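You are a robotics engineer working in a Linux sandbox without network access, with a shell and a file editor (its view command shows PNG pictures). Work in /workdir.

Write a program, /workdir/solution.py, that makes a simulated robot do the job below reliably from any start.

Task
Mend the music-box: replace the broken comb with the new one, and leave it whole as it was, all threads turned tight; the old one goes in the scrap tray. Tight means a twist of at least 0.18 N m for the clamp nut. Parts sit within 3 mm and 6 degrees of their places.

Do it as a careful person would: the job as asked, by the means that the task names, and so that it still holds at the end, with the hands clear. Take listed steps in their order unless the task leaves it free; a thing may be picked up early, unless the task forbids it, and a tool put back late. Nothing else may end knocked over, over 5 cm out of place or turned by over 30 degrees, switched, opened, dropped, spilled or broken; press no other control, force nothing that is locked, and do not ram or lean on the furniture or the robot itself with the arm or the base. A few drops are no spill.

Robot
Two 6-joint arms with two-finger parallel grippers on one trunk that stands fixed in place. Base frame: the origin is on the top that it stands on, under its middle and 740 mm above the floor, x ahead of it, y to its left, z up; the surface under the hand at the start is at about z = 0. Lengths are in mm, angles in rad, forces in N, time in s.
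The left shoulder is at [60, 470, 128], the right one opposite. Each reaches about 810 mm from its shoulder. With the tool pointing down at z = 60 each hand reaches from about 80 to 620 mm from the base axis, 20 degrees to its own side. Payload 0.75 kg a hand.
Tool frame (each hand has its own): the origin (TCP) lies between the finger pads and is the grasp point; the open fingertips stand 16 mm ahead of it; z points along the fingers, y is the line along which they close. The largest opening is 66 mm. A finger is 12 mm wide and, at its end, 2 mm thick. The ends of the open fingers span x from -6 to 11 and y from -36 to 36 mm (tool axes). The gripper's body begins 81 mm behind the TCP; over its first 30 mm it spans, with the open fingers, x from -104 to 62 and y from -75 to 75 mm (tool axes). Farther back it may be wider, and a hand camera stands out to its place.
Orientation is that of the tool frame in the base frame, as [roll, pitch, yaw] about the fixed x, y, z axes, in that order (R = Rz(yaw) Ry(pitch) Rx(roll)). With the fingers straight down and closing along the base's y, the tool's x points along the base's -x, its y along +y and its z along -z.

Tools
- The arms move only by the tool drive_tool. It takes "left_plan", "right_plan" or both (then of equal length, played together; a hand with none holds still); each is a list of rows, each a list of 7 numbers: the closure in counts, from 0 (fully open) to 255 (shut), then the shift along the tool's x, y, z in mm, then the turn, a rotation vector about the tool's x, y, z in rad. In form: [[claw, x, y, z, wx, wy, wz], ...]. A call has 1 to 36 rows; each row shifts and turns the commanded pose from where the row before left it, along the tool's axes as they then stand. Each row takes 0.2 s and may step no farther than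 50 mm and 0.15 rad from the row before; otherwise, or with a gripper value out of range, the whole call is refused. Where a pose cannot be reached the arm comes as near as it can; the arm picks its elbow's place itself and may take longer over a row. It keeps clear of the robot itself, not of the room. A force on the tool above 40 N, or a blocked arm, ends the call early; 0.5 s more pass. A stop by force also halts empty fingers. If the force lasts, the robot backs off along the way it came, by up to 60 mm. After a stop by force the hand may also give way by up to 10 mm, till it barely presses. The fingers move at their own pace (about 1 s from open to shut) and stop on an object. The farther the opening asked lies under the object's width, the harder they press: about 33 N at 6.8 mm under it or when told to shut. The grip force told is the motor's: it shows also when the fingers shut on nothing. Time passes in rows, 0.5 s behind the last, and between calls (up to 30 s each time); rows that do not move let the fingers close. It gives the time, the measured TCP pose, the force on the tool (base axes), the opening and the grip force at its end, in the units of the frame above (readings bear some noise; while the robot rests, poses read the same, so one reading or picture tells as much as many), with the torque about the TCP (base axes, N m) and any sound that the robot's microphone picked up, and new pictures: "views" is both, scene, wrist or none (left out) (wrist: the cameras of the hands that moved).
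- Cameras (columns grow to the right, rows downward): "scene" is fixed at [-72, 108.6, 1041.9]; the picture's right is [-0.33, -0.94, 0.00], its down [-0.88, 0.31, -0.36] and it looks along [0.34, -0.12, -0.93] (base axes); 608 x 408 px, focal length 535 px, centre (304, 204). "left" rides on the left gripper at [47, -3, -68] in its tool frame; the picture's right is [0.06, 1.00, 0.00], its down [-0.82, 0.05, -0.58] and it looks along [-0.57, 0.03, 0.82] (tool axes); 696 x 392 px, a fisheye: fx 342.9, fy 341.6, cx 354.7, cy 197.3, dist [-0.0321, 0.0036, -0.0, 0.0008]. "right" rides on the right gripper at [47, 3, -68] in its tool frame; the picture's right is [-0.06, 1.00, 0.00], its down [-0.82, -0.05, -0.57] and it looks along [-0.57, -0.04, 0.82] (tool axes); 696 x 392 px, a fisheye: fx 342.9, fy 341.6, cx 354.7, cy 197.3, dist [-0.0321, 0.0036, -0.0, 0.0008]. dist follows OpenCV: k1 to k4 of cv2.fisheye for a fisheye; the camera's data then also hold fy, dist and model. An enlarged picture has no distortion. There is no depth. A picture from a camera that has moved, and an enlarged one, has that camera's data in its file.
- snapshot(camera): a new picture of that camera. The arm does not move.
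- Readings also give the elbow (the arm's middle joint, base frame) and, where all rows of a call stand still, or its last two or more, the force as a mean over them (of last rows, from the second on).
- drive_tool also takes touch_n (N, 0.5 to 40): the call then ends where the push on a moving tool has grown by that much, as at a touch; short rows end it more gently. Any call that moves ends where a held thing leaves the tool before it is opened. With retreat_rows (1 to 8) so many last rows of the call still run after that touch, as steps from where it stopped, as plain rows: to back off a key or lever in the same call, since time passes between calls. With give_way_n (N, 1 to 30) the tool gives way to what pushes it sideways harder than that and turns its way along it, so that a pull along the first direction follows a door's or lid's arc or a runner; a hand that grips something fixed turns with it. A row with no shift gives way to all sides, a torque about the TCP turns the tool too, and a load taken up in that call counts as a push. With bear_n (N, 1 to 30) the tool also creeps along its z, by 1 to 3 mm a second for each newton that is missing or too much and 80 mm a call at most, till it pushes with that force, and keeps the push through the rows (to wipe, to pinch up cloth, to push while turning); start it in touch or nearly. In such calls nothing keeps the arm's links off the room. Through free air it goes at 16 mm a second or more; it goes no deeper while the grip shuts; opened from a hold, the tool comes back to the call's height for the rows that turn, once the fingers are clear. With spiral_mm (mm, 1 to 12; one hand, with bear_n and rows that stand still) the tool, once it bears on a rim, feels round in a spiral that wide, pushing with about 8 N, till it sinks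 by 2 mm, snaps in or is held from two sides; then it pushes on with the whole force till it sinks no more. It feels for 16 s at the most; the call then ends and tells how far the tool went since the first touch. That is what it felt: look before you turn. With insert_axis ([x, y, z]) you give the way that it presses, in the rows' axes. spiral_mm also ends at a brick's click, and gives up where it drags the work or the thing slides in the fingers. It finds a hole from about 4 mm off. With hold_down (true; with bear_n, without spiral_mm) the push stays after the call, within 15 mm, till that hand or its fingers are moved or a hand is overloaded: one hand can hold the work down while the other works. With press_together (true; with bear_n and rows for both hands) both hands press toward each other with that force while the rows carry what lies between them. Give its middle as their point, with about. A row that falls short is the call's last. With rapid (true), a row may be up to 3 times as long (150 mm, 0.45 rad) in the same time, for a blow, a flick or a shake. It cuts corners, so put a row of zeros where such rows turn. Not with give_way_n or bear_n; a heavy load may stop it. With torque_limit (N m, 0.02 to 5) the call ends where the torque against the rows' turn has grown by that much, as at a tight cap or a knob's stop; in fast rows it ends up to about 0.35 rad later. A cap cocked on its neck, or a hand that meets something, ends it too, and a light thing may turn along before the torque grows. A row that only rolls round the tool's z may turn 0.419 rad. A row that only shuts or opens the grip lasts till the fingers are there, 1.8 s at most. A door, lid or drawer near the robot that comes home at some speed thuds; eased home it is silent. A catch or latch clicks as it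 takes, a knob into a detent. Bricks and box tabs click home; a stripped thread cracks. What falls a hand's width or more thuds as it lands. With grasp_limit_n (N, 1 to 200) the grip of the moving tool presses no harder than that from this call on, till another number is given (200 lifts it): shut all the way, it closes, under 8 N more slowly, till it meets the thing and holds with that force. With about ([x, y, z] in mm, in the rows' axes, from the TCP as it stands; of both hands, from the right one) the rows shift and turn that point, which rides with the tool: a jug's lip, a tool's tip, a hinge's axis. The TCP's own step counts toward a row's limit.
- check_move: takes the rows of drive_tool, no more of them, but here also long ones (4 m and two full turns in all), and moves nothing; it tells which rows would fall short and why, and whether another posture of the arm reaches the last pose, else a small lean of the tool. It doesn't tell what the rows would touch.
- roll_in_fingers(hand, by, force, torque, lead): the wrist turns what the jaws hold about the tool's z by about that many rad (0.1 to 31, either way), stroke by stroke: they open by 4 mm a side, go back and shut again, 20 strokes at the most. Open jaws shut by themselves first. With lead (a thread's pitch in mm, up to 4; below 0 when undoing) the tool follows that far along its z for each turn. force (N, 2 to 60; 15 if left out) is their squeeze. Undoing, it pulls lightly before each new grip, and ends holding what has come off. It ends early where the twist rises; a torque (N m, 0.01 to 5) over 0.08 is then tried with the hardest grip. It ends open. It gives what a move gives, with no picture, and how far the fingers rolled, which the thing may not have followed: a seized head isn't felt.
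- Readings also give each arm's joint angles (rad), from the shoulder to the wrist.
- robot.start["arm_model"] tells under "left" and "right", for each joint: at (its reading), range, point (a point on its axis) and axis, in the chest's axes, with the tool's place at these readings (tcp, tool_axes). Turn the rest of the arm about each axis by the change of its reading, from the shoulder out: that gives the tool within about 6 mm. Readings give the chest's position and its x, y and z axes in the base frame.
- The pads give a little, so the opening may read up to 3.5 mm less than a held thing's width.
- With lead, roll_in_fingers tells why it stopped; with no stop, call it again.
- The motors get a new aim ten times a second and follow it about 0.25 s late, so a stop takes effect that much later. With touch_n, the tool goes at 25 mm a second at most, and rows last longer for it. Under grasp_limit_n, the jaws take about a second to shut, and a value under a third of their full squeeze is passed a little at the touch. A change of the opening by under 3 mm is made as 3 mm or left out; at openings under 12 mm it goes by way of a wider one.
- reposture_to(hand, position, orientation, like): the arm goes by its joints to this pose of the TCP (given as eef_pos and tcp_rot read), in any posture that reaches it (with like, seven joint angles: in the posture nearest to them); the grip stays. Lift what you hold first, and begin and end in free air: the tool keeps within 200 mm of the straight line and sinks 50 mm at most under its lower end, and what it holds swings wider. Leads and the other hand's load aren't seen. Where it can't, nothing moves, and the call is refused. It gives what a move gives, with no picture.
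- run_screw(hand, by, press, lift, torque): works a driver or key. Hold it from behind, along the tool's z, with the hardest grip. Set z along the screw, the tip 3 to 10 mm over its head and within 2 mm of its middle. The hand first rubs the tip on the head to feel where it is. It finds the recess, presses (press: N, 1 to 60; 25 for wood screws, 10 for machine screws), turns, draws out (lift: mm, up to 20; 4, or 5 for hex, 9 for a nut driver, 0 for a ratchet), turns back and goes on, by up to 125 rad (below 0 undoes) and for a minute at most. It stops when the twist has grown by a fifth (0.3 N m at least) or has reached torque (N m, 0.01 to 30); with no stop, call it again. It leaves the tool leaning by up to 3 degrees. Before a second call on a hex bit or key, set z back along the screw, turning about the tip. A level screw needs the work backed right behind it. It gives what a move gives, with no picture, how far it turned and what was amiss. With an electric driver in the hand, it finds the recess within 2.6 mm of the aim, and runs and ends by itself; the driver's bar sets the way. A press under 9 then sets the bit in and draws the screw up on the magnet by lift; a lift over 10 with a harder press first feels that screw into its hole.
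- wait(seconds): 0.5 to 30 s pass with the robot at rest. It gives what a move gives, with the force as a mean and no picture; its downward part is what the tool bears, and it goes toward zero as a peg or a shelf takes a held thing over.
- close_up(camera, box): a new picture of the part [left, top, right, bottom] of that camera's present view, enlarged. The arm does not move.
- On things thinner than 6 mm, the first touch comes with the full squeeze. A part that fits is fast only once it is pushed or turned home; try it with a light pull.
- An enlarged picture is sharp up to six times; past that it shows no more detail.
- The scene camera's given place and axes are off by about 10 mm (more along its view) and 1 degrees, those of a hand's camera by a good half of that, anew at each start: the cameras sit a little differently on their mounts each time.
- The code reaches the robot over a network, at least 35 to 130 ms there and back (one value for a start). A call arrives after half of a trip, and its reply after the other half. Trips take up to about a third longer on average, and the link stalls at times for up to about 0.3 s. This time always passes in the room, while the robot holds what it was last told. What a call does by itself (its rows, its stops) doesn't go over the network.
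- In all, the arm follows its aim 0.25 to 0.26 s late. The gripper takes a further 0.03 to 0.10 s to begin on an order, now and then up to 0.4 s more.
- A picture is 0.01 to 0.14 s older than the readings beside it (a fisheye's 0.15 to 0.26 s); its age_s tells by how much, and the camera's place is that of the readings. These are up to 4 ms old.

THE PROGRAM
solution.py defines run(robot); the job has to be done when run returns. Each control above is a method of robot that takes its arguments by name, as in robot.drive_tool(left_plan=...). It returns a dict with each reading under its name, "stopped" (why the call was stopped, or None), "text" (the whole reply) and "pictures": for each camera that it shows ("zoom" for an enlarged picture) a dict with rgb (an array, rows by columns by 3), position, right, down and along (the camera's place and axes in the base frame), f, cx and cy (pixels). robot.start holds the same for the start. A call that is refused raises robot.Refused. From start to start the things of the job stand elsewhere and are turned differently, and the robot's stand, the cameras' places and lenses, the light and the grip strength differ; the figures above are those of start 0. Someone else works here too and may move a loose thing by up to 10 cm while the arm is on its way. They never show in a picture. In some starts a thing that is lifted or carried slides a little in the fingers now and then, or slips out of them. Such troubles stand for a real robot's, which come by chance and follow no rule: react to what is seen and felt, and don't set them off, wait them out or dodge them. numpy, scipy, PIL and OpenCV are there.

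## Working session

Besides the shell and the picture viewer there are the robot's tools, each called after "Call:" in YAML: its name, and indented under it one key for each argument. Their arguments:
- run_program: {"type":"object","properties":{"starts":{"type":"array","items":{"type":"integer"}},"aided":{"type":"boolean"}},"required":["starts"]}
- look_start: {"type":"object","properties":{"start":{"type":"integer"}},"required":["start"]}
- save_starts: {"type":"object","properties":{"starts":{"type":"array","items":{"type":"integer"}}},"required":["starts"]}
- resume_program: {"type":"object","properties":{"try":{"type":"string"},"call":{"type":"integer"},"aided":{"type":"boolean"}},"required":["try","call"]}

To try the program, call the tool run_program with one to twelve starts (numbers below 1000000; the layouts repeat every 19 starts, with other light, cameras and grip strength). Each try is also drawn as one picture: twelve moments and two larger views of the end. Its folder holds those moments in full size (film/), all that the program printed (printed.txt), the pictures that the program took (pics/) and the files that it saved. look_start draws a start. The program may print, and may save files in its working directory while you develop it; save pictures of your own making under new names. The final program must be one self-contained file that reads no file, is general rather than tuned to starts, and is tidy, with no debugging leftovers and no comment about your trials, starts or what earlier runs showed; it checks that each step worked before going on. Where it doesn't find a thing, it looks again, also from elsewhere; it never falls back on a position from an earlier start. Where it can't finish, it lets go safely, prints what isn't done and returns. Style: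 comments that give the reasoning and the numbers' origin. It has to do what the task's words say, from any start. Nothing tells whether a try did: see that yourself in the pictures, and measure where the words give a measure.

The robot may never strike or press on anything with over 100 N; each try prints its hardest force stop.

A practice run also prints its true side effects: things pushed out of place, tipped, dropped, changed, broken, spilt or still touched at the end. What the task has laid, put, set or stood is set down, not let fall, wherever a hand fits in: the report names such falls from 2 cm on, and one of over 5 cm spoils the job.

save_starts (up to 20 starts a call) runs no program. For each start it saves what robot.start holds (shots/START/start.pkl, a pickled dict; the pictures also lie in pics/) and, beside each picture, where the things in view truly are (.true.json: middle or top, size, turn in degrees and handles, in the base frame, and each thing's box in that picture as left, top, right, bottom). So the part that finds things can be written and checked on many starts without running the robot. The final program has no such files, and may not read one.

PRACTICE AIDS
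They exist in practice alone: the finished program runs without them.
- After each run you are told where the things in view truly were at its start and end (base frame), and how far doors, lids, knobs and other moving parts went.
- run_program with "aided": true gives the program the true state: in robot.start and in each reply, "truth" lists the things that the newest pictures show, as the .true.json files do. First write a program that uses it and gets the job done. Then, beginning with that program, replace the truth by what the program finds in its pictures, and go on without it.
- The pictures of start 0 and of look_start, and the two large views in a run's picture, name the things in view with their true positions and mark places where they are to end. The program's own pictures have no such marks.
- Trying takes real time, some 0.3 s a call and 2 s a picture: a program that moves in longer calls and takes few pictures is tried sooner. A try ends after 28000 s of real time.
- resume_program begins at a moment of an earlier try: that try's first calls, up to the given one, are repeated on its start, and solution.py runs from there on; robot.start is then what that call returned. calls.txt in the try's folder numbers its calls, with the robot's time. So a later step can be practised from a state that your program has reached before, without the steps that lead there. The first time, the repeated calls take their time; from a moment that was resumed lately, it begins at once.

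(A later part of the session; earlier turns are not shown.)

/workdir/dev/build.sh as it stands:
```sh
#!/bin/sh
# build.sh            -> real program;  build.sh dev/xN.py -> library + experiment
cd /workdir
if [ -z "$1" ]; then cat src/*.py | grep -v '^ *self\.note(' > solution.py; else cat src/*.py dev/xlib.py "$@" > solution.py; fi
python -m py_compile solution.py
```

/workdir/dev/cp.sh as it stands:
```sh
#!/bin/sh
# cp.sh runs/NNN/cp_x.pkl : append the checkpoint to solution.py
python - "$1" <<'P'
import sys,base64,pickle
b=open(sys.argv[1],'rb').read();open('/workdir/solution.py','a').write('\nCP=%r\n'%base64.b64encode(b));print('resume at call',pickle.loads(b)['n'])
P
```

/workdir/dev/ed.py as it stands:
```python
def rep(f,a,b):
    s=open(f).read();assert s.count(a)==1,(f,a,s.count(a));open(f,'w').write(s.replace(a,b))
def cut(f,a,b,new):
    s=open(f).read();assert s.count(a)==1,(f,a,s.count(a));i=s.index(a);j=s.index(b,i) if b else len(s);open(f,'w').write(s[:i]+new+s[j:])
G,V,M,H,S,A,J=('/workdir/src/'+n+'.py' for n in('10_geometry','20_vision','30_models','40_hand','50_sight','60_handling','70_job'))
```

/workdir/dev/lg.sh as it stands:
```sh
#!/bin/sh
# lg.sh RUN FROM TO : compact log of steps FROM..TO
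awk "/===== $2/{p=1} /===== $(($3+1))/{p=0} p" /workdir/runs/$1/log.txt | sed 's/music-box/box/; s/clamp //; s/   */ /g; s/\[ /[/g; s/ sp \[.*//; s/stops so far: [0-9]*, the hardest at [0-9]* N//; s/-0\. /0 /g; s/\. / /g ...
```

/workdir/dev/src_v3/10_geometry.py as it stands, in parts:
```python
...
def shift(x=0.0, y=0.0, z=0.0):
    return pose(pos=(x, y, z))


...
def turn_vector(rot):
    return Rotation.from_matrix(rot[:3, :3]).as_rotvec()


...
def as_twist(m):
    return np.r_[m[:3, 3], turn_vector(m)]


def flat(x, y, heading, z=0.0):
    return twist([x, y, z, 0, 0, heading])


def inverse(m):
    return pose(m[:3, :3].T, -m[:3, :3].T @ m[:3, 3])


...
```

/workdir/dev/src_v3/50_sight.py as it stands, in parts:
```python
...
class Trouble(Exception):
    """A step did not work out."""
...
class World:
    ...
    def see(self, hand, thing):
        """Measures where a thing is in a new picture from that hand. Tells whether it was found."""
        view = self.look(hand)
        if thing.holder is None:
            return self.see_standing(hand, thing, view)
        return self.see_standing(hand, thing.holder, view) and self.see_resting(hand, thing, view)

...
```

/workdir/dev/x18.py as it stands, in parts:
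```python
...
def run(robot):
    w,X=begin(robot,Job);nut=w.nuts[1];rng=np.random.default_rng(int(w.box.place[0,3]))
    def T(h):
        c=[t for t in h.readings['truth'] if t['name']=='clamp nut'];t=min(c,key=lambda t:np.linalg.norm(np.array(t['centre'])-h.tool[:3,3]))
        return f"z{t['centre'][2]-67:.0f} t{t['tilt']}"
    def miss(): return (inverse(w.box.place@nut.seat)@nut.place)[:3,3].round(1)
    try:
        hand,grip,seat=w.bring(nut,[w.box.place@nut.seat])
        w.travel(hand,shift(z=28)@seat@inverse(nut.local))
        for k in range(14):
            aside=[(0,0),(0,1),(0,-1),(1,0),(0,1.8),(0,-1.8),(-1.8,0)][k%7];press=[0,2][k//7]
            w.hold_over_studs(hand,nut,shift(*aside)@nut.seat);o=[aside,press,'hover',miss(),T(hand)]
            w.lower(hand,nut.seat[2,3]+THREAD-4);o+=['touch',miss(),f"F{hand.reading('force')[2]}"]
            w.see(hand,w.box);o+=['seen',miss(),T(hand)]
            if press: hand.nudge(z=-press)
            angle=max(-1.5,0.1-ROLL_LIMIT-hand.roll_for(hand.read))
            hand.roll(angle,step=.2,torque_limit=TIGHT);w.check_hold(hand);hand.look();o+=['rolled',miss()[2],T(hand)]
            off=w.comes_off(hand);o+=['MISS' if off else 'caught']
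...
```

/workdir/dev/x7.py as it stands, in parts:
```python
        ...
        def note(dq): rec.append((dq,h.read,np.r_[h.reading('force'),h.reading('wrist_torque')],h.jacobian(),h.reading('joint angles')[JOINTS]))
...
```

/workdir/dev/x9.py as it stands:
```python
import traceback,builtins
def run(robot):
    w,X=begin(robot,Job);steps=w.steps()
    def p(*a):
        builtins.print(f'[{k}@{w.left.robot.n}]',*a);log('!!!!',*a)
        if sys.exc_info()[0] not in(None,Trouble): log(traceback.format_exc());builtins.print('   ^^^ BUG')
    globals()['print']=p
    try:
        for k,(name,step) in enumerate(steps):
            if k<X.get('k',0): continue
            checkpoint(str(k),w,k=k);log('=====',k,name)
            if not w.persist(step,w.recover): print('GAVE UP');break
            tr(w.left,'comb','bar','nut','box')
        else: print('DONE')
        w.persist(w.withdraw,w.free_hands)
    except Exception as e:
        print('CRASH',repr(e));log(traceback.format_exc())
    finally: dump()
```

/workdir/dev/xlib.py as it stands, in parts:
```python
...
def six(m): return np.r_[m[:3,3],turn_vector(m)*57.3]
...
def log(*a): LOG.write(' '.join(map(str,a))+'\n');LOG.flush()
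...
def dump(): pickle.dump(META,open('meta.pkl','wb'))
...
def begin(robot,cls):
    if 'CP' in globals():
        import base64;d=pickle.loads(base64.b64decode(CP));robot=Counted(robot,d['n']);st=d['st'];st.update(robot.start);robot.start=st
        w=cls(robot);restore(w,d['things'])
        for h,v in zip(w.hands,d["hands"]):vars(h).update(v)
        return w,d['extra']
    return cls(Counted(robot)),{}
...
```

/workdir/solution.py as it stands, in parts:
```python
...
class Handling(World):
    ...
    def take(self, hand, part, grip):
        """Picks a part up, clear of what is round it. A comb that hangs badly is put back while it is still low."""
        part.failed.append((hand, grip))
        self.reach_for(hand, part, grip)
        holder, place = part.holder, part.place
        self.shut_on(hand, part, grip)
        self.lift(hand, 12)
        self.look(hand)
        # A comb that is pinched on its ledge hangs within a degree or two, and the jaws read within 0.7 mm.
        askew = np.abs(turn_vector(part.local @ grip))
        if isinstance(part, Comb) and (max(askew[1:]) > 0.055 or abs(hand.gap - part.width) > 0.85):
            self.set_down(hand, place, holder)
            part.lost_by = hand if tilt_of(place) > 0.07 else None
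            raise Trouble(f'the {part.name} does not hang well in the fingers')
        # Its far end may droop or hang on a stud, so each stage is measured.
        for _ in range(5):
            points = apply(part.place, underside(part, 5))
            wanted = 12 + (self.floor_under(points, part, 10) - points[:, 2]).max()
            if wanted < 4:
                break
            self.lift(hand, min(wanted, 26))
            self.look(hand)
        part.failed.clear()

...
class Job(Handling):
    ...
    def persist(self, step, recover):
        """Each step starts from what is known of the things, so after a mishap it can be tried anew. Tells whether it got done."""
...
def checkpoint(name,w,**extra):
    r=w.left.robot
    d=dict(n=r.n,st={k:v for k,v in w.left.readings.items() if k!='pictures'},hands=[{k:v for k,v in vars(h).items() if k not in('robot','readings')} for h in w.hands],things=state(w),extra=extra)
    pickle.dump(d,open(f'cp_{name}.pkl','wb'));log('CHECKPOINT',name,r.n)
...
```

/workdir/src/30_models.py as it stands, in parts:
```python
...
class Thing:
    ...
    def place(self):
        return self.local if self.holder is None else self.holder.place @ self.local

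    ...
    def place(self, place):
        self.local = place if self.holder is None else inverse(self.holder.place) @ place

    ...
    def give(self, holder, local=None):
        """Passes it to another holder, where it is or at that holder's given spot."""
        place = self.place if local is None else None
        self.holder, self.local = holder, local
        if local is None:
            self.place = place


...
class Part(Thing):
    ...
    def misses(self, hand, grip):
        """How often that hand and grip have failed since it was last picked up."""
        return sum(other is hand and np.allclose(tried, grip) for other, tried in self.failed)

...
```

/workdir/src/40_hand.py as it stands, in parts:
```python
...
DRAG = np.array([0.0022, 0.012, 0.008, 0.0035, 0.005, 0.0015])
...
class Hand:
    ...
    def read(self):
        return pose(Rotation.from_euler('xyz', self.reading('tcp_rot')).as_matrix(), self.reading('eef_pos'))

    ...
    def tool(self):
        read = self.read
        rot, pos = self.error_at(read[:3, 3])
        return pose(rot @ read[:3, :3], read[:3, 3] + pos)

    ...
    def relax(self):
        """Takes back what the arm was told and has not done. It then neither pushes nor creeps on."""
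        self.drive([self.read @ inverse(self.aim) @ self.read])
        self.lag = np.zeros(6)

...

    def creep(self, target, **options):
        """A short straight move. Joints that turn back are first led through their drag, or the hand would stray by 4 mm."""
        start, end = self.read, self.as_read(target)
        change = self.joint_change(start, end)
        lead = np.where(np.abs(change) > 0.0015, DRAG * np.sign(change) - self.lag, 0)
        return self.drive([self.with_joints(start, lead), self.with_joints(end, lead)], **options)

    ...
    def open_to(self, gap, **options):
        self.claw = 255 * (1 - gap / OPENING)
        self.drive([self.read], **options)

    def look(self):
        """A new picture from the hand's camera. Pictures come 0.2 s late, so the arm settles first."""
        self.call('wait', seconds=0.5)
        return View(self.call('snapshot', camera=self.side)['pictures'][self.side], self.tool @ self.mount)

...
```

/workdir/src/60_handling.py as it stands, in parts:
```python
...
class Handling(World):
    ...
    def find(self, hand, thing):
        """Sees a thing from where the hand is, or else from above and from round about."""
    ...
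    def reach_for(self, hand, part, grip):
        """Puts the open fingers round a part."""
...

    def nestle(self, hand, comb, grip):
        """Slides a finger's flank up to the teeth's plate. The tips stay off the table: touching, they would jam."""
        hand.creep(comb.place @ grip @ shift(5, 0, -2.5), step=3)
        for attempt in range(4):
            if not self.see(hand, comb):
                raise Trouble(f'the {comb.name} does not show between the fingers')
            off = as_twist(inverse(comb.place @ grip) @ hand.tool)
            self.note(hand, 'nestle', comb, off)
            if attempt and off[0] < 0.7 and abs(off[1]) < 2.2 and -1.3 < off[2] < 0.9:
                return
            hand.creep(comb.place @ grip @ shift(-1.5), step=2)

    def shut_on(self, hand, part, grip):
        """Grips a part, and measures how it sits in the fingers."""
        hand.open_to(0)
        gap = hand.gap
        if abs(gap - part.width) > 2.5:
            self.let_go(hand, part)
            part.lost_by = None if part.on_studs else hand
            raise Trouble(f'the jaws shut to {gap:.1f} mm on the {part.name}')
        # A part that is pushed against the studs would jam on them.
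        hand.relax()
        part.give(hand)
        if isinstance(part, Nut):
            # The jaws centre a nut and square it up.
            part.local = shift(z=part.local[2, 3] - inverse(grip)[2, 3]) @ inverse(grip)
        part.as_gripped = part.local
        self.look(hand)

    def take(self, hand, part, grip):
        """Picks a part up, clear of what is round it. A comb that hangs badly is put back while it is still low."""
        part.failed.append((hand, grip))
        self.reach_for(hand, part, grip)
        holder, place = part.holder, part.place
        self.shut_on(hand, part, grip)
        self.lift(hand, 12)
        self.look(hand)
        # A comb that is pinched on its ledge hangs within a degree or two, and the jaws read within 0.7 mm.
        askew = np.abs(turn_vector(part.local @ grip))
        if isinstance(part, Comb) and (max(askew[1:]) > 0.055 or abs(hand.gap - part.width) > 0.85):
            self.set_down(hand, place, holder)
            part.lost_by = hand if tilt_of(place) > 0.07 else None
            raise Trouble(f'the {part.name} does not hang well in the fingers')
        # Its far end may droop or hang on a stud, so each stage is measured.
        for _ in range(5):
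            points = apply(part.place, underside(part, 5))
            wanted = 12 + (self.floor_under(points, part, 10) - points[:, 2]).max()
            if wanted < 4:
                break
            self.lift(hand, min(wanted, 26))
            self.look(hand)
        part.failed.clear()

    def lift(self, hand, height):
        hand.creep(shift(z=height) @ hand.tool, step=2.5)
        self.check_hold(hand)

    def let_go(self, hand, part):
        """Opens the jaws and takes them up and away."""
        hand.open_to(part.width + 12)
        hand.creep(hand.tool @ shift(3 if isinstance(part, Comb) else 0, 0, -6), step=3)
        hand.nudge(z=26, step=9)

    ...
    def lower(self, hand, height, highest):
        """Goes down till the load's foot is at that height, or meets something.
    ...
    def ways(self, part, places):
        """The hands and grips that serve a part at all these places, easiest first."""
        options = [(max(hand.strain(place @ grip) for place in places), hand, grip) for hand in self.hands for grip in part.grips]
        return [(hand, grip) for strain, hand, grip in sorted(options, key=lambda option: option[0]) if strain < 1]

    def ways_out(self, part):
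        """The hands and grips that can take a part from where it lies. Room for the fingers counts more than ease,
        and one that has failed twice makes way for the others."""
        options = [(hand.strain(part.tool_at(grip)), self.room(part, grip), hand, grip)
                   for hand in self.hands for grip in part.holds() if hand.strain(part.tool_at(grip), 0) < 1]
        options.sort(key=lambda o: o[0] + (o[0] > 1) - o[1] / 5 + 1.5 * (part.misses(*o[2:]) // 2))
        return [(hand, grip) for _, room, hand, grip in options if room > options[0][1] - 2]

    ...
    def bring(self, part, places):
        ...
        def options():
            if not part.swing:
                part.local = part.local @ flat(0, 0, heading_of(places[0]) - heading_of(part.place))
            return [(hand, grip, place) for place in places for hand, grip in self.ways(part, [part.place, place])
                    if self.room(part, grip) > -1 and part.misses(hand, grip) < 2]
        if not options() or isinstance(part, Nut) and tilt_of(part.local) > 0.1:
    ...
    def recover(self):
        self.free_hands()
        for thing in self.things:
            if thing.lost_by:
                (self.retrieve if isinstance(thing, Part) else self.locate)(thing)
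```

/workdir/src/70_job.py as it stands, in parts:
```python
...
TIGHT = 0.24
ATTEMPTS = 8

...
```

```bash
cd /workdir && cat > dev/x22.py <<'E'
import traceback
def run(robot):
    w,X=begin(robot,Job)
    try:
        c=w.old
        for k in range(18):
            v='ADE'[k%3];o=[]
            try:
                hand,grip=w.ways(c,[c.place,w.tray.place@flat(0,0,0,4)])[0]
                w.reach_for(hand,c,grip)
                def off():
                    w.see(hand,c);a=six(inverse(c.place@grip)@hand.tool);o.append(f'({a[0]:.1f} {a[1]:.1f} {a[2]:.1f} y{a[5]:.1f})');return a
                if off()[0]>-0.9: hand.creep(hand.tool@shift(-1.5),step=2);off()
                if v=='D':
                    hand.relax();hand.creep(hand.tool@shift(0.6),step=2);off()
                w.shut_on(hand,c,grip)
                def st():
                    a=six(inverse(grip)@inverse(c.local));o.append(f'[{a[0]:.1f}| {a[3]:.1f} {a[4]:.1f} {a[5]:.1f}]')
                st()
                if v=='E':
                    hand.creep(hand.tool@shift(1.0),step=2);w.look(hand);st()
                for hh in (12,10):
                    w.lift(hand,hh);w.look(hand);st()
                print(k,v,hand.gap,*o)
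                w.lower(hand,38,50);c.give(w.box,c.seat);w.let_go(hand,c);w.find(hand,c)
            except Trouble as e:
                print(k,v,e,*o);w.recover()
            if not c.seated: print('off');break
    except Exception: print(traceback.format_exc())
    finally: dump()
E
sh dev/build.sh dev/x22.py && sh dev/cp.sh runs/039_start29/cp_4.pkl
```

```text
resume at call 218
```

Call:
resume_program:
  try: "039_start29"
  call: 218
  aided: false

```text
start 29: the program ran to its end; ended at 1173 s after 740 calls; force stops 0; side effects: none; picture: runs/041_start29/film.png
truly, at the start (base frame, mm): musical box middle [287.0, -21.0, 40.0], turned -110.0 degrees; new comb middle [212.0, -338.0, 5.0], turned -74.0 degrees; clamp bar middle [253.0, -9.0, 56.0], turned -110.0 degrees; clamp nut middle [267.0, 31.0, 67.0], turned -110.0 degrees; clamp nut middle [239.0, -48.0, 67.0], turned -110.0 degrees; broken comb middle [273.0, -16.0, 47.0], turned -110.0 degrees; scrap tray inside top [318.0, 316.0, 4.0], turned -97.0 degrees; scrap tray middle [318.0, 316.0, 13.0], turned -97.0 degrees; leaflet middle [565.0, 27.0, 133.0], turned -96.0 degrees
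truly, at the end (base frame, mm): musical box middle [287.0, -20.0, 40.0], turned -110.0 degrees; new comb middle [212.0, -338.0, 5.0], turned -74.0 degrees; clamp bar middle [179.0, 99.0, 4.0], turned -109.0 degrees; clamp nut middle [284.0, 82.0, 33.0], turned 8.0 degrees; clamp nut middle [220.0, -98.0, 33.0], turned -139.0 degrees; broken comb middle [272.0, -15.0, 47.0], turned -110.0 degrees; leaflet middle [565.0, 27.0, 133.0], turned -96.0 degrees; scrap tray middle [318.0, 316.0, 13.0], turned -97.0 degrees
0 A 25.6 (-2.1 1.3 -1.9 y-0.7) [-1.4| 0.0 -0.4 -1.4] [-1.2| 1.7 0.7 0.5] [-0.9| 2.2 -0.5 1.1]
1 D the jaws shut to 0.0 mm on the broken comb (-1.6 0.7 -1.1 y-0.1) (-0.1 -0.7 0.3 y0.1)
2 E 24.5 (-0.4 0.2 0.2 y-0.2) (-0.5 0.2 0.2 y-0.3) [0.4| 0.7 -0.0 -0.8] [0.3| 0.9 -0.1 -0.8] [0.5| 1.0 -0.5 -0.8] [0.5| 1.0 -1.5 -0.9]
3 A 24.5 (-1.2 1.1 -0.5 y-0.6) [-0.1| 0.4 -0.6 -0.5] [0.0| 0.4 -0.8 -0.6] [0.2| 0.1 -1.6 -0.3]
4 D the jaws shut to 0.0 mm on the broken comb (-0.9 -0.4 -0.9 y-0.6) (0.5 -1.7 0.7 y-0.5)
5 E 24.5 (-0.6 -0.5 1.6 y-0.5) (-0.9 -0.6 1.4 y-0.9) [0.8| 0.1 -0.2 -0.8] [0.8| 0.2 -0.2 -0.8] [1.1| 0.2 -0.8 -0.7] [1.1| -0.4 -1.8 -0.7]
6 A 25.6 (-2.1 1.6 -1.9 y-0.7) [-0.7| -0.2 -0.3 -1.0] [-0.6| 1.1 0.4 0.8] [-0.6| 1.9 -0.0 1.3]
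7 D 24.5 (-1.7 1.6 -1.1 y-0.7) (-0.2 1.5 -1.1 y-0.6) [0.4| 0.4 -0.3 -0.1] [0.5| 0.3 -0.5 -0.1] [0.7| -0.6 -0.9 0.0]
8 E 24.8 (-1.4 2.1 -0.9 y-0.8) [-0.7| 0.5 0.0 -1.6] [-0.8| 0.6 0.0 -1.6] [-0.4| 1.2 -3.0 -1.1] [0.5| 1.1 -5.6 -0.7]
9 A 24.5 (-0.5 0.2 -0.5 y-0.7) (-0.8 0.1 -0.5 y-1.0) [-0.1| 0.5 0.3 -0.8] [0.2| 0.5 0.1 -0.8] [0.2| 0.6 -0.0 -0.7]
10 D 24.1 (-0.6 -0.6 0.6 y0.5) (-0.8 -0.6 1.0 y-0.4) (-0.5 -0.8 1.1 y-0.6) [1.2| 0.7 0.3 -0.0] [1.4| 1.3 -0.1 0.0] [1.7| 1.2 -2.3 0.1]
11 E 24.5 (-1.4 0.8 -1.2 y0.1) [-0.3| 0.6 0.1 -0.5] [-0.3| 0.6 0.1 -0.5] [-0.3| 0.6 -0.2 -0.5] [-0.0| 2.7 -0.7 0.4]
12 A 24.5 (-1.7 -0.3 -0.8 y-1.2) [-0.6| 1.1 -0.0 -1.4] [-0.1| 0.6 -2.0 -1.2] [0.3| 3.3 -0.5 1.2]
13 D 24.5 (-0.3 -0.5 -0.8 y-0.0) (-1.1 -0.4 -0.3 y-0.7) (-0.0 -1.5 1.0 y-1.0) [1.2| 1.0 0.2 -0.2] [1.3| 0.7 -0.0 -0.2] [1.3| 0.7 -0.4 -0.2]
14 E 24.5 (-0.9 2.0 -0.2 y-0.4) [0.1| 0.9 0.1 -0.5] [0.1| 0.8 0.1 -0.5] [0.2| 0.8 -0.3 -0.5] [0.4| 1.0 -0.9 -0.5]
15 A 24.5 (-0.8 0.0 -0.5 y0.2) (-0.9 0.0 -0.5 y0.2) [0.1| 0.5 0.4 0.1] [0.2| 0.5 0.3 0.2] [0.4| 0.3 0.2 0.2]
16 D the jaws shut to 0.0 mm on the broken comb (-1.4 -0.3 -0.4 y-0.4) (0.2 0.3 -0.3 y-0.7)
17 E 24.5 (-1.7 0.6 -1.0 y-0.3) [-0.4| 0.8 -0.6 0.1] [-0.4| 0.9 -0.7 0.1] [-0.3| 0.9 -0.8 0.1] [-0.3| 2.5 -2.1 1.0]
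17 E the broken comb has slipped out of the left hand (-1.7 0.6 -1.0 y-0.3) [-0.4| 0.8 -0.6 0.1] [-0.4| 0.9 -0.7 0.1] [-0.3| 0.9 -0.8 0.1] [-0.3| 2.5 -2.1 1.0]
```

```bash
cd /workdir
python - <<'P'
exec(open('dev/ed.py').read())
cut(A,"    def nestle(self, hand, comb, grip):","    def shut_on(",'''    def nestle(self, hand, comb, grip):
        """Slides a finger's flank up to the teeth's plate.

        The tips stay off the table: touching, they would jam. Coming in too high, the flank would ride up on the plate.
        """
        hand.creep(comb.place @ grip @ shift(5, 0, -2), step=3)
        for attempt in range(5):
            if not self.see(hand, comb):
                raise Trouble(f'the {comb.name} does not show between the fingers')
            off = as_twist(inverse(comb.place @ grip) @ hand.tool)
            self.note(hand, 'nestle', comb, off)
            if attempt and off[0] < 0.7 and abs(off[1]) < 2.2 and (-1.3 if off[0] > -0.3 else -0.6) < off[2] < 1.0:
                return
            hand.creep(comb.place @ grip @ shift(-0.5 if off[0] < 0 else -1.2), step=2)

''')
s=open('dev/x22.py').read()
s=s.replace("v='ADE'[k%3]","v='FFG'[k%3]").replace("if off()[0]>-0.9: hand.creep(hand.tool@shift(-1.5),step=2);off()","if off()[0]>-1.3 and v=='G': hand.creep(c.place@grip@shift(-2.5,0,-1.2),step=2);off()")
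s=s.replace("""                if v=='E':
                    hand.creep(hand.tool@shift(1.0),step=2);w.look(hand);st()""","""                if v=='G':
                    hand.open_to(hand.gap+5);hand.open_to(0);w.look(hand);st()""")
open('dev/x22.py','w').write(s)
P
sh dev/build.sh dev/x22.py && sh dev/cp.sh runs/039_start29/cp_4.pkl
```

```text
resume at call 218
```

Call:
resume_program:
  try: "039_start29"
  call: 218
  aided: false

```text
start 29: the program ran to its end; ended at 1200 s after 748 calls; force stops 0; side effects: none; picture: runs/042_start29/film.png
truly, at the start (base frame, mm): musical box middle [287.0, -21.0, 40.0], turned -110.0 degrees; new comb middle [212.0, -338.0, 5.0], turned -74.0 degrees; clamp bar middle [253.0, -9.0, 56.0], turned -110.0 degrees; clamp nut middle [267.0, 31.0, 67.0], turned -110.0 degrees; clamp nut middle [239.0, -48.0, 67.0], turned -110.0 degrees; broken comb middle [273.0, -16.0, 47.0], turned -110.0 degrees; scrap tray inside top [318.0, 316.0, 4.0], turned -97.0 degrees; scrap tray middle [318.0, 316.0, 13.0], turned -97.0 degrees; leaflet middle [565.0, 27.0, 133.0], turned -96.0 degrees
truly, at the end (base frame, mm): musical box middle [286.0, -19.0, 40.0], turned -110.0 degrees; new comb middle [212.0, -338.0, 5.0], turned -74.0 degrees; clamp bar middle [179.0, 99.0, 4.0], turned -109.0 degrees; clamp nut middle [283.0, 84.0, 33.0], turned 8.0 degrees; clamp nut middle [220.0, -97.0, 33.0], turned -139.0 degrees; broken comb middle [272.0, -15.0, 47.0], turned -110.0 degrees; scrap tray middle [318.0, 316.0, 13.0], turned -97.0 degrees; leaflet middle [565.0, 27.0, 133.0], turned -96.0 degrees
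0 F 24.5 (0.1 0.3 -0.0 y0.5) [1.4| -0.2 0.5 0.6] [1.5| 0.3 0.2 0.5] [1.6| -0.0 0.0 0.5]
1 F 24.5 (-1.0 0.5 -0.1 y-0.2) [0.1| 0.9 -0.2 -0.1] [0.1| 0.7 -0.4 -0.1] [0.3| 0.9 -0.8 0.1]
2 G 25.6 (-1.2 -0.2 -0.1 y-0.2) (-2.0 1.5 -2.4 y-0.1) [-1.2| -0.3 0.0 -0.5] [-1.3| 0.1 -0.1 -0.5] [-0.9| 0.3 -3.5 -0.0] [-0.5| 0.3 -5.8 0.3]
3 F 24.5 (-0.3 0.0 0.8 y0.2) [0.6| -0.2 -0.0 0.5] [0.9| -0.1 -1.7 0.6] [1.0| 2.4 -1.5 2.0]
4 F 24.5 (-0.5 -0.8 1.0 y-0.0) [1.2| -2.7 -0.1 0.7] [0.6| 0.8 -0.8 0.6] [0.8| 1.3 -0.9 0.7]
5 G 24.5 (-1.0 0.6 0.0 y-0.5) (-1.1 -1.5 -0.7 y-0.3) [-0.1| 1.3 -0.1 0.2] [-0.2| 0.6 -0.0 0.1] [-0.2| 0.7 -0.3 0.1] [-0.4| 1.1 -0.5 0.1]
6 F 24.5 (-0.7 -0.6 0.8 y-0.3) [0.6| 0.3 -0.1 0.1] [0.7| 0.2 -0.3 0.1] [0.8| -0.5 -1.0 0.0]
7 F 24.5 (-0.2 0.7 2.0 y-0.1) [1.0| -3.1 0.3 0.7] [2.1| 0.3 -1.6 1.7] [2.1| 0.4 -2.0 1.6]
8 G 24.5 (0.0 2.3 -1.3 y-0.1) (-0.4 0.8 -0.7 y-0.3) [-0.1| 0.9 0.4 -0.5] [0.3| 0.0 0.6 -1.1] [0.4| 0.4 0.3 -1.1] [0.6| 0.5 0.2 -1.1]
9 F 24.5 (-1.3 0.7 -0.1 y-0.2) [0.1| 0.8 0.1 -0.1] [0.1| 0.7 -0.1 -0.1] [0.4| 0.8 -0.2 -0.0]
10 F 24.5 (-0.7 2.1 0.2 y-0.3) [0.0| 0.4 -0.1 -0.2] [0.0| 0.6 -0.4 -0.2] [0.4| 0.7 -0.6 -0.0]
11 G 24.5 (-1.3 1.7 -0.1 y-0.5) [-0.1| 0.0 0.1 -0.4] [-0.3| 0.1 0.1 -0.4] [-0.1| 0.2 -0.2 -0.4] [0.1| -0.8 -0.4 -0.3]
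12 F the broken comb has slipped out of the left hand (-0.6 -0.7 0.8 y0.1) [0.7| 0.4 0.1 0.1]
13 F 25.6 (-1.7 0.4 -3.5 y-0.2) [-1.1| 0.6 -0.7 -0.1] [-0.5| 0.6 -4.2 0.1] [0.1| 0.2 -6.5 0.3]
14 G 24.5 (0.2 -0.5 0.2 y0.2) (-2.2 -0.7 -2.4 y-0.4) [-1.1| 0.4 -0.1 -0.5] [-0.6| 0.6 -0.0 -0.3] [-0.5| 0.8 -0.2 -0.3] [-0.3| 0.7 -0.1 -0.3]
15 F 25.6 (-2.6 1.4 -3.3 y-1.3) [-1.5| 0.2 -0.8 -1.8] [-1.4| 1.8 0.4 -0.2] [-1.1| 2.7 -0.8 0.3]
16 F 24.5 (-0.1 0.0 1.0 y-0.5) [0.4| 0.6 -0.1 -0.3] [0.5| 0.5 -0.2 -0.2] [0.5| 0.6 -0.4 -0.2]
off
```

```bash
cd /workdir && cat > dev/nest.py <<'P'
import sys,re
num=lambda s:[float(x) for x in re.findall(r'-?\d+\.?\d*',s)]
key=sys.argv[1]
for r in sys.argv[2:]:
    L=open(r+'/log.txt').read().split('\n');n=[]
    for i,l in enumerate(L):
        if 'nestle '+key in l: n.append(num(l))
        elif n and ('held' in l and key in l or '!!!!' in l):
            h=num(l.split('n=')[1])[1:8] if 'held' in l else l[:50]
            print(r[5:],' '.join(f'({a[0]:.1f},{a[1]:.1f},{a[2]:.1f})' for a in n),'->',h);n=[]
P
python dev/nest.py new runs/039_start* ; python dev/nest.py broken runs/042_start29 | cut -c12-150
```

```text
039_start21 (6.4,-0.6,-2.5) (0.2,0.7,-0.3) -> [0.4, 0.1, -0.3, -0.1, 0.4, 0.6, 24.4]
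039_start22 (5.7,0.5,-1.2) (-0.5,-1.4,-4.0) (1.1,-1.7,1.1) (1.2,0.2,-2.0) -> [1.6, 0.3, -0.8, 0.3, 0.4, 0.7, 24.4]
039_start26 (4.5,-1.3,-4.5) (-1.4,-0.7,-1.7) (-0.2,1.0,0.2) -> [0.2, -0.3, -0.1, -0.9, 0.1, -0.9, 24.5]
039_start28 (5.4,0.6,-3.2) (0.1,1.6,-2.9) (0.3,0.7,1.4) (-0.0,-0.2,-0.7) -> [0.4, 0.1, -1.0, 1.0, -1.0, -0.5, 24.4]
039_start29 (5.0,0.3,-2.6) (-0.1,0.1,-2.2) (0.4,-1.0,1.9) (-1.4,0.6,-1.2) -> [-1.2, -0.1, -1.1, -0.5, -0.0, -1.8, 25.6]
039_start29 (6.1,-0.6,-2.7) (-0.5,-0.2,0.1) -> [-0.3, 0.3, 0.1, 0.3, 0.2, 1.2, 24.5]
039_start29 (4.7,-0.2,-2.3) (-0.4,0.3,-0.4) -> [-0.3, -0.1, 0.4, 0.3, 0.2, 0.1, 24.5]
039_start30 (3.3,2.5,-3.7) (0.1,0.8,1.6) (-1.3,-0.9,-1.3) -> [-0.7, 0.2, -1.6, 0.3, -1.0, 1.7, 25.1]
039_start35 (3.0,-0.2,-2.8) (-0.9,0.1,-0.0) -> [-1.0, -0.3, 0.2, 1.0, -0.5, -1.5, 25.1]
039_start37 (3.9,-1.4,-3.6) (-0.7,-1.5,0.9) (-0.3,1.8,-0.6) -> [-0.1, -0.3, -0.9, -0.9, 0.1, -0.3, 24.5]
 (4.7,-0.1,-5.0) (-1.3,3.4,-2.7) (-0.2,-1.8,1.5) (-1.4,0.7,-0.8) (-0.5,-1.5,1.4) -> [1.4, 0.1, -0.9, -0.2, 0.5, 0.6, 24.5]
 (5.8,0.9,-3.1) (-1.3,0.4,-1.3) (-1.0,0.5,-0.1) -> [0.1, -0.0, 0.2, 0.9, -0.2, -0.1, 24.5]
 (5.4,-0.1,-1.6) (-0.4,0.2,-1.3) (0.2,1.1,1.6) (-1.2,-0.2,-0.1) -> [-1.2, -0.2, -2.3, -0.3, 0.0, -0.5, 25.6]
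 (5.2,0.4,-2.5) (-1.2,0.4,-1.1) (0.5,0.6,2.0) (-1.1,-0.5,-0.8) (-0.4,0.1,1.0) -> [0.6, -0.0, 0.8, -0.2, -0.0, 0.5, 24.5]
 (4.2,-0.1,-1.4) (-0.6,3.6,-1.2) (0.1,-1.6,1.3) (-1.1,-0.5,-1.1) (-0.6,-0.6,0.7) -> [1.2, 0.2, 1.7, -2.7, -0.1, 0.7, 25.9]
 (5.3,1.4,-3.6) (-0.8,0.7,0.1) -> [-0.1, 0.2, -1.5, 1.3, -0.1, 0.2, 24.5]
 (5.0,-0.2,-2.3) (-0.4,0.9,-1.4) (0.1,0.8,1.9) (-0.7,-0.5,1.0) -> [0.6, -0.0, 0.4, 0.3, -0.1, 0.1, 24.5]
 (6.2,1.5,-0.3) (-1.1,0.3,-2.6) (-0.5,-0.2,1.3) (-0.2,-0.6,1.3) (-2.4,-0.5,-4.4) -> [1.0, 0.1, 1.9, -3.1, 0.3, 0.7, 25.9]
 (4.4,1.0,-3.5) (0.3,2.1,-1.2) -> [-0.1, 0.1, -0.8, 0.9, 0.4, -0.5, 24.5]
 (5.8,1.2,-1.7) (-1.9,1.9,-0.8) (-0.2,-2.1,1.5) (-2.0,1.9,-2.5) (1.6,-2.9,2.2) -> [0.1, 0.0, -0.2, 0.8, 0.1, -0.1, 24.5]
 (5.5,1.4,-2.6) (-1.9,0.9,-2.0) (0.2,-0.0,1.3) (-1.2,-0.8,-0.8) (-0.5,2.1,0.2) -> [0.0, -0.1, 0.6, 0.4, -0.1, -0.2, 24.5]
 (5.1,0.2,-3.1) (-1.2,1.5,-0.2) -> [-0.1, -0.1, 0.4, 0.0, 0.1, -0.4, 24.5]
 (6.6,0.7,-2.7) (-0.9,-0.5,-1.2) (-0.2,0.9,1.6) (-0.4,0.8,1.7) (-1.2,-0.3,-1.6) -> [0.7, -0.6, 1.4, 0.4, 0.1, 0.1, 25.9]
 (4.8,-0.1,-2.0) (-1.0,2.0,-1.2) (0.5,-0.5,2.1) (-1.5,-0.3,-1.2) (0.9,0.9,1.7) -> [-1.1, -0.0, -3.4, 0.6, -0.7, -0.1, 25.6]
 (4.6,0.8,-2.7) (-0.6,2.2,-1.4) (-0.5,-0.2,1.2) (0.4,-0.5,0.2) -> [-1.1, -0.1, -2.5, 0.4, -0.1, -0.5, 25.6]
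 (4.4,-0.5,-2.1) (0.4,1.5,-1.3) (-1.3,-0.1,-0.7) (-0.6,0.6,1.7) (1.1,-1.2,0.9) -> [-1.5, -0.2, -3.3, 0.2, -0.8, -1.8, 25.6]
 (5.0,-0.1,-2.7) (-0.4,1.1,-1.6) (-0.2,0.1,0.7) -> [0.4, -0.1, 1.2, 0.6, -0.1, -0.3, 24.5]
```

```bash
cd /workdir && python - <<'P'
exec(open('dev/ed.py').read())
cut(A,"        hand.creep(comb.place @ grip @ shift(5, 0, -2), step=3)","    def shut_on(",'''        hand.creep(comb.place @ grip @ shift(5, 0, -1.5), step=3)
        for attempt in range(8):
            if not self.see(hand, comb):
                raise Trouble(f'the {comb.name} does not show between the fingers')
            off = as_twist(inverse(comb.place @ grip) @ hand.tool)
            self.note(hand, 'nestle', comb, off)
            if attempt and off[0] < 0.7 and abs(off[1]) < 2.2 and (-1.3 if off[0] > -0.4 else -0.7) < off[2] < 1.1 or attempt == 7:
                return
            # Small corrections would overshoot, if the joints were led through the whole of their drag.
            hand.creep(comb.place @ grip @ shift(-0.5 if off[0] < 0 else -1.2, off[1] / 2, 0.2), 0.7 if attempt else 1.0, step=2)

''')
rep(H,"    def creep(self, target, **options):","    def creep(self, target, share=1.0, **options):")
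rep(H,"DRAG * np.sign(change) - self.lag, 0)","share * (DRAG * np.sign(change) - self.lag), 0)")
rep(A,"""        if abs(gap - part.width) > 2.5:
            self.let_go(hand, part)
            part.lost_by = None if part.on_studs else hand
""","""        # On a comb's ledge the jaws read within 0.7 mm, unless a finger has jammed.
        if abs(gap - part.width) > (0.85 if isinstance(part, Comb) else 2.5):
            self.let_go(hand, part)
            part.lost_by = None if part.on_studs else hand
""")
rep(A,"""        # A comb that is pinched on its ledge hangs within a degree or two, and the jaws read within 0.7 mm.
        askew = np.abs(turn_vector(part.local @ grip))
        if isinstance(part, Comb) and (max(askew[1:]) > 0.055 or abs(hand.gap - part.width) > 0.85):""","""        # A comb that is well pinched hangs within a degree or two.
        if isinstance(part, Comb) and np.abs(turn_vector(part.local @ grip)[1:]).max() > 0.05:""")
rep(A,"part.misses(*o[2:]) // 2","part.misses(*o[2:]) // 3");rep(A,"has failed twice","has failed thrice");rep(A,"part.misses(hand, grip) < 2","part.misses(hand, grip) < 3")
rep(J,"ATTEMPTS = 8","ATTEMPTS = 12")
s=open('dev/x22.py').read()
s=s.replace("v='FFG'[k%3]","v='F'").replace("range(18)","range(14)")
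open('dev/x22.py','w').write(s)
P
sh dev/build.sh dev/x22.py && sh dev/cp.sh runs/039_start29/cp_4.pkl
```

```text
resume at call 218
```

Call:
resume_program:
  try: "039_start29"
  call: 218
  aided: false

```text
start 29: the program ran to its end; ended at 943 s after 529 calls; force stops 0; side effects: none; picture: runs/043_start29/film.png
truly, at the start (base frame, mm): musical box middle [287.0, -21.0, 40.0], turned -110.0 degrees; new comb middle [212.0, -338.0, 5.0], turned -74.0 degrees; clamp bar middle [253.0, -9.0, 56.0], turned -110.0 degrees; clamp nut middle [267.0, 31.0, 67.0], turned -110.0 degrees; clamp nut middle [239.0, -48.0, 67.0], turned -110.0 degrees; broken comb middle [273.0, -16.0, 47.0], turned -110.0 degrees; scrap tray inside top [318.0, 316.0, 4.0], turned -97.0 degrees; scrap tray middle [318.0, 316.0, 13.0], turned -97.0 degrees; leaflet middle [565.0, 27.0, 133.0], turned -96.0 degrees
truly, at the end (base frame, mm): musical box middle [287.0, -21.0, 40.0], turned -110.0 degrees; new comb middle [212.0, -338.0, 5.0], turned -74.0 degrees; clamp bar middle [179.0, 99.0, 4.0], turned -109.0 degrees; clamp nut middle [285.0, 81.0, 33.0], turned 8.0 degrees; clamp nut middle [221.0, -99.0, 33.0], turned -139.0 degrees; broken comb middle [273.0, -16.0, 47.0], turned -110.0 degrees; scrap tray middle [318.0, 316.0, 13.0], turned -97.0 degrees; leaflet middle [565.0, 27.0, 133.0], turned -96.0 degrees
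0 F 24.5 (-0.8 -1.2 0.1 y0.5) [0.9| 0.0 -0.2 1.1] [1.0| 0.1 -0.4 1.1] [0.8| 0.3 -0.7 1.0]
1 F 24.5 (-1.1 0.4 -0.4 y-0.6) [-0.1| 1.0 -0.5 -0.9] [0.2| 1.1 -0.5 -0.8] [0.3| 1.0 -0.8 -0.8]
2 F 24.5 (-0.6 0.6 -0.5 y-0.2) [0.4| 0.5 -0.1 -0.5] [0.4| 0.4 -0.2 -0.5] [0.5| 1.2 -0.4 -0.5]
3 F 24.5 (-0.6 2.2 0.4 y-0.3) [0.3| 0.1 0.1 -0.2] [0.3| 0.4 -0.2 -0.2] [0.6| 0.3 -0.3 -0.1]
4 F the jaws shut to 25.9 mm on the broken comb (-0.9 -0.2 0.8 y-0.5)
5 F 24.5 (-1.2 1.0 -0.2 y-0.7) [-0.1| 0.2 -0.2 -0.8] [0.1| 0.3 -0.5 -0.8] [0.2| 0.1 -1.0 -0.7]
6 F 24.5 (-0.7 1.6 0.5 y-0.1) [0.1| 0.4 -0.1 -0.5] [0.1| 0.5 -0.2 -0.5] [0.4| 0.4 -0.3 -0.5]
7 F 24.5 (-1.2 -1.8 -0.5 y-0.0) [-0.1| 0.5 -0.2 0.5] [0.3| 0.5 -0.8 0.5] [0.6| 0.5 -2.2 0.6]
8 F 24.8 (-1.2 1.8 -0.1 y-1.0) [-0.6| 0.7 -0.3 -2.0] [0.2| 0.9 -2.0 -1.5] [0.5| 1.0 -3.4 -1.3]
9 F 24.5 (-0.9 0.9 -0.4 y-0.9) [0.0| 0.8 -0.3 -0.9] [0.1| 0.9 -0.5 -0.9] [0.3| 0.7 -0.7 -0.9]
10 F 24.5 (-0.7 1.3 -0.1 y-0.1) [0.5| 0.7 0.3 0.0] [0.6| 0.4 0.1 0.0] [0.6| 1.2 -0.1 0.2]
11 F 24.5 (-1.1 -0.6 -0.3 y0.3) [0.1| 0.1 -0.3 0.1] [0.1| 0.1 -0.5 0.1] [0.4| -0.2 -0.5 0.2]
12 F the jaws shut to 25.9 mm on the broken comb (-0.7 0.4 1.2 y-0.1)
13 F 24.5 (-0.6 -0.8 0.1 y-0.2) [0.7| -0.2 -0.2 0.0] [0.8| -0.3 -0.4 0.0] [0.6| -0.7 -0.8 -0.0]
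```

```bash
cd /workdir && python dev/nest.py broken runs/043_start29 | cut -c12-170
```

```text
 (5.1,0.7,-2.8) (-0.7,0.8,-1.1) (-1.0,0.9,1.2) (-0.5,0.4,1.6) (-0.6,-1.3,0.6) -> [0.9, 0.0, -0.4, 0.0, -0.2, 1.1, 24.5]
 (5.6,1.8,-1.4) (-0.6,0.6,-0.5) -> [-0.1, -0.1, -0.2, 1.0, -0.5, -0.9, 24.5]
 (5.1,0.7,-3.1) (-0.4,0.5,-0.4) -> [0.4, -0.1, -0.3, 0.5, -0.1, -0.5, 24.5]
 (4.7,0.5,-3.5) (-0.3,2.0,0.4) -> [0.3, -0.1, 0.4, 0.1, 0.1, -0.2, 24.5]
 (5.6,0.9,-2.4) (-0.8,0.4,-1.0) (-1.0,-0.0,0.4) (5.0,-0.1,-2.0) (-1.1,1.0,-0.2) -> [-0.1, -0.1, 0.3, 0.2, -0.2, -0.8, 24.5]
 (5.2,0.4,-2.1) (-0.3,2.2,-0.9) (-0.5,1.9,0.1) -> [0.1, -0.1, 1.1, 0.4, -0.1, -0.5, 24.5]
 (6.1,0.7,-2.4) (-1.2,-0.2,-0.8) (-0.5,1.4,1.8) (-0.2,-0.1,1.4) (-1.0,-1.8,-0.2) -> [-0.1, 0.0, -0.7, 0.5, -0.2, 0.5, 24.5]
 (5.7,0.8,-2.0) (-1.1,1.7,-0.2) -> [-0.6, -0.4, 0.5, 0.7, -0.3, -2.0, 24.8]
 (5.1,-0.1,-3.2) (-0.7,0.9,-0.5) -> [0.0, -0.0, -0.4, 0.8, -0.3, -0.9, 24.5]
 (4.9,-0.4,-1.6) (-0.5,1.1,0.0) -> [0.5, 0.0, -0.1, 0.7, 0.3, 0.0, 24.5]
 (4.7,-0.5,-1.8) (-0.3,2.7,0.0) (0.1,1.8,2.2) (-1.2,-0.9,-1.1) (-1.6,-0.7,-1.4) (-1.1,-0.5,-0.2) -> [0.1, -0.1, 0.4, 0.1, -0.3, 0.1, 24.5]
 (4.6,-0.6,-0.9) (-1.3,1.6,-1.0) (-0.8,0.6,0.8) (6.4,0.8,-1.4) (-1.7,2.0,-1.5) (-1.5,2.0,-1.3) (-0.5,-0.5,1.1) (-0.4,0.1,1.9) (-0.4,-0.1,1.7) (-0.5,-0.9,1.2) (
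```

```bash
cd /workdir
python - <<'P'
exec(open('dev/ed.py').read())
rep(A,"""        holder, place = part.holder, part.place
        self.shut_on(hand, part, grip)
        self.lift(hand, 12)
""","""        holder, place, on_studs = part.holder, part.place, part.on_studs
        self.shut_on(hand, part, grip)
        # Wrenched round by over 1.3 degrees, a comb binds on the studs. That is hard to see, so a third try goes ahead anyway.
        if isinstance(part, Comb) and on_studs and len(part.failed) < 3 and abs(turn_vector(part.local @ grip)[2]) > 0.023:
            part.give(holder, inverse(holder.place) @ place)
            self.let_go(hand, part)
            raise Trouble(f'the {part.name} is not square in the fingers')
        self.lift(hand, 12)
""")
s=open('dev/x9.py').read()
s=s.replace("""    try:
        for k,(name,step)""","""    try:
        k=X.get('k',0)
        if 'MUTATE' in globals(): MUTATE(w)
        for k,(name,step)""").replace("""            checkpoint(str(k),w,k=k)""","""            if k>globals().get('LAST',9): break
            if any(t.lost_by for t in w.things): w.persist(w.recover,lambda:None)
            checkpoint(str(k),w,k=k)""")
open('dev/x23.py','w').write(s)
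P
sh dev/build.sh dev/x23.py && sh dev/cp.sh runs/039_start33/cp_4.pkl && cat >> solution.py <<'E'
LAST=4
def MUTATE(w):
    w.left.robot.n=274
    w.old.give(None);w.old.lost_by=w.left
    for h in w.hands: h.aim=h.read;h.claw=255*(1-h.gap/66)
E
```

```text
resume at call 240
```

Call:
resume_program:
  try: "039_start33"
  call: 274
  aided: true

```text
start 33: the program ran to its end; ended at 580 s after 98 calls; force stops 1, the hardest at 40 N; side effects: none; picture: runs/044_start33/film.png
truly, at the start (base frame, mm): musical box middle [215.0, -108.0, 40.0], turned -67.0 degrees; new comb middle [298.0, -423.0, 5.0], turned 10.0 degrees; clamp bar middle [182.0, -122.0, 56.0], turned -67.0 degrees; clamp nut middle [166.0, -83.0, 67.0], turned -67.0 degrees; clamp nut middle [198.0, -161.0, 67.0], turned -67.0 degrees; broken comb middle [202.0, -114.0, 47.0], turned -67.0 degrees; scrap tray inside top [222.0, 241.0, 4.0], turned -83.0 degrees; scrap tray middle [222.0, 241.0, 13.0], turned -83.0 degrees; leaflet middle [522.0, -82.0, 133.0], turned -88.0 degrees
truly, at the end (base frame, mm): musical box middle [205.0, -101.0, 40.0], turned -65.0 degrees; new comb middle [298.0, -423.0, 5.0], turned 10.0 degrees; clamp bar middle [114.0, -217.0, 4.0], turned -70.0 degrees; clamp nut middle [126.0, -27.0, 33.0], turned -50.0 degrees; clamp nut middle [24.0, -332.0, 13.0], turned -114.0 degrees; broken comb middle [230.0, 232.0, 9.0], turned -82.0 degrees; scrap tray inside top [222.0, 241.0, 4.0], turned -83.0 degrees; scrap tray middle [222.0, 241.0, 13.0], turned -83.0 degrees; leaflet middle [522.0, -82.0, 133.0], turned -88.0 degrees
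[4@311] Trouble: the broken comb has slipped out of the right hand.
```

```bash
cd /workdir && sed -i 's/===== \$2/===== $2/' dev/lg.sh && sh dev/lg.sh 044_start33 4 4 | grep -v ' see ' | cut -c1-130 | head -50
```

```text
===== 4 put the broken comb in the scrap tray
 #2 t=462 part r broken comb 0.76 n=96 [3.7 6 16.4 -3.5 9.5 -9.6]
 #3 t=466 part r broken comb 0.76 n=87 [3.6 6.1 16.9 -3.5 9.6 -9.7]
 #4 t=470 part r broken comb 0.76 n=87 [3 6.4 17.6 -3.7 9.9 -9.7]
 #5 t=473 part r broken comb 0.78 n=67 [3 6.2 17.1 -4 10.2 -9.7]
 nestle broken comb [5.77 1.17 -1.23 -0.24 0 0.22] F [0 1.8 4 ] T [-0.23 0.01 0.08] z 90.5
 #6 t=477 part r broken comb 0.65 n=62 [3.1 6.3 17.5 -4.4 9.6 -9.5]
 nestle broken comb [-0.35 0.69 -1.37 -0.43 0.37 0.15] F [3.9 14 -0.3] T [-0.31 0 0.09] z 89.2
 #7 t=480 part r broken comb 0.70 n=67 [3.1 6.5 17.5 -3.6 9.9 -9.5]
 nestle broken comb [-0.31 0.75 -1.28 0.4 -0.15 0.17] F [-2.7 -9.4 -1.1] T [0.26 -0.18 0.01] z 89.3
 #8 t=484 held r broken comb 0.80 n=70 [0 0.1 -1.5 0.6 0.1 -0.2] gap 24.5
 #9 t=487 held r broken comb 0.79 n=75 [0.4 0.1 -1.9 0.1 -1.2 0 ] gap 24.5
 [311 drive_tool] stopped in row 12 (right hand): the held thing left the tool; CP is now the measured one
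!!!! Trouble: the broken comb has slipped out of the right hand.
 #10 fallen r broken comb | 0.70 p0 [206 -101 52.] h-79 t10 | 0.68 p0 [205 -101 52.] h-79 t9 | 0.50 p0 [207 -98 62.] h-80 t13
 #11 fallen r broken comb | 0.72 p0 [205 -102 53.] h-79 t11 | 0.72 p0 [205 -102 53.] h-79 t11 | 0.46 p0 [206 -103 51.] h101 t7
 #12 t=512 part l broken comb 0.79 n=110 [7.5 10.3 11.5 10.3 4.5 -15.7]
 #13 t=515 part l broken comb 0.80 n=100 [7.1 10.4 12.2 10.4 4.7 -15.7]
 #14 t=519 part l broken comb 0.75 n=90 [7 10.5 12.3 10.5 4.8 -15.7]
 #15 t=523 part l broken comb 0.75 n=72 [6.7 10.6 12.4 10.2 5.1 -15.7]
 nestle broken comb [4.61 2.35 -0.53 -0.44 -0.31 -0.46] F [2.9 -17.8 -1.3] T [-0.05 0.12 0 ] z 76.3
 #16 t=526 part l broken comb 0.73 n=85 [7.1 10.5 12.1 10.5 4.9 -15.8]
 nestle broken comb [-0.86 1.42 -3.7 0.48 -0.22 -0.17] F [-2.8 19.4 -2 ] T [-0.28 -0.1 -0.06] z 77.7
 #17 t=530 part l broken comb 0.73 n=69 [7.3 10.5 12 10.3 4.6 -15.7]
 nestle broken comb [-0.45 1.33 -1.35 -0.13 0.28 0.04] F [0.9 -5.5 6.8] T [0.21 0.12 0.08] z 75.1
 #18 t=533 part l broken comb 0.73 n=68 [7.2 10.5 11.9 10.2 4.7 -15.7]
 nestle broken comb [0.22 0.51 0.6 -0.04 -0.11 -0.12] F [-0.4 1.5 -0.7] T [-0.21 -0.11 -0.04] z 73.2
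 #19 t=536 held l broken comb 0.83 n=74 [0.6 -0.1 0.6 0.1 -0.1 -0.2] gap 24.5
 #20 t=539 held l broken comb 0.78 n=70 [0.5 -0.2 0.7 -0.5 -0.4 -0.2] gap 24.5
 #21 t=543 held l broken comb 0.81 n=73 [0.6 -0.1 0.7 -0.1 -0.6 -0.2] gap 24.5
 #22 t=549 held l broken comb 0.74 n=68 [0.8 -0.2 0.5 -0.2 -0.9 -0.3] gap 24.5
 #23 t=552 held l broken comb 0.73 n=67 [0.7 -0.1 0.6 -0.1 -1 -0.2] gap 24.5
 #24 t=556 held l broken comb 0.67 n=62 [0.7 -0.1 0.5 -0.1 -1.1 -0.3] gap 24.5
 #25 t=560 held l broken comb 0.66 n=63 [0.7 -0.1 0.7 0.1 -1.4 -0.3] gap 24.5
 [364 drive_tool] stopped in row 36 (left hand): TOUCH; CP now lies on the row's line, as far along as the tool got
 set down broken comb [1.83] F [0.4 -0.7 1.9] T [-0.29 -0.02 0 ] z 22.2
 #26 t=573 part l broken comb 0.83 n=96 [-291 183.2 -37.9 0 -0.1 -19 ]
```

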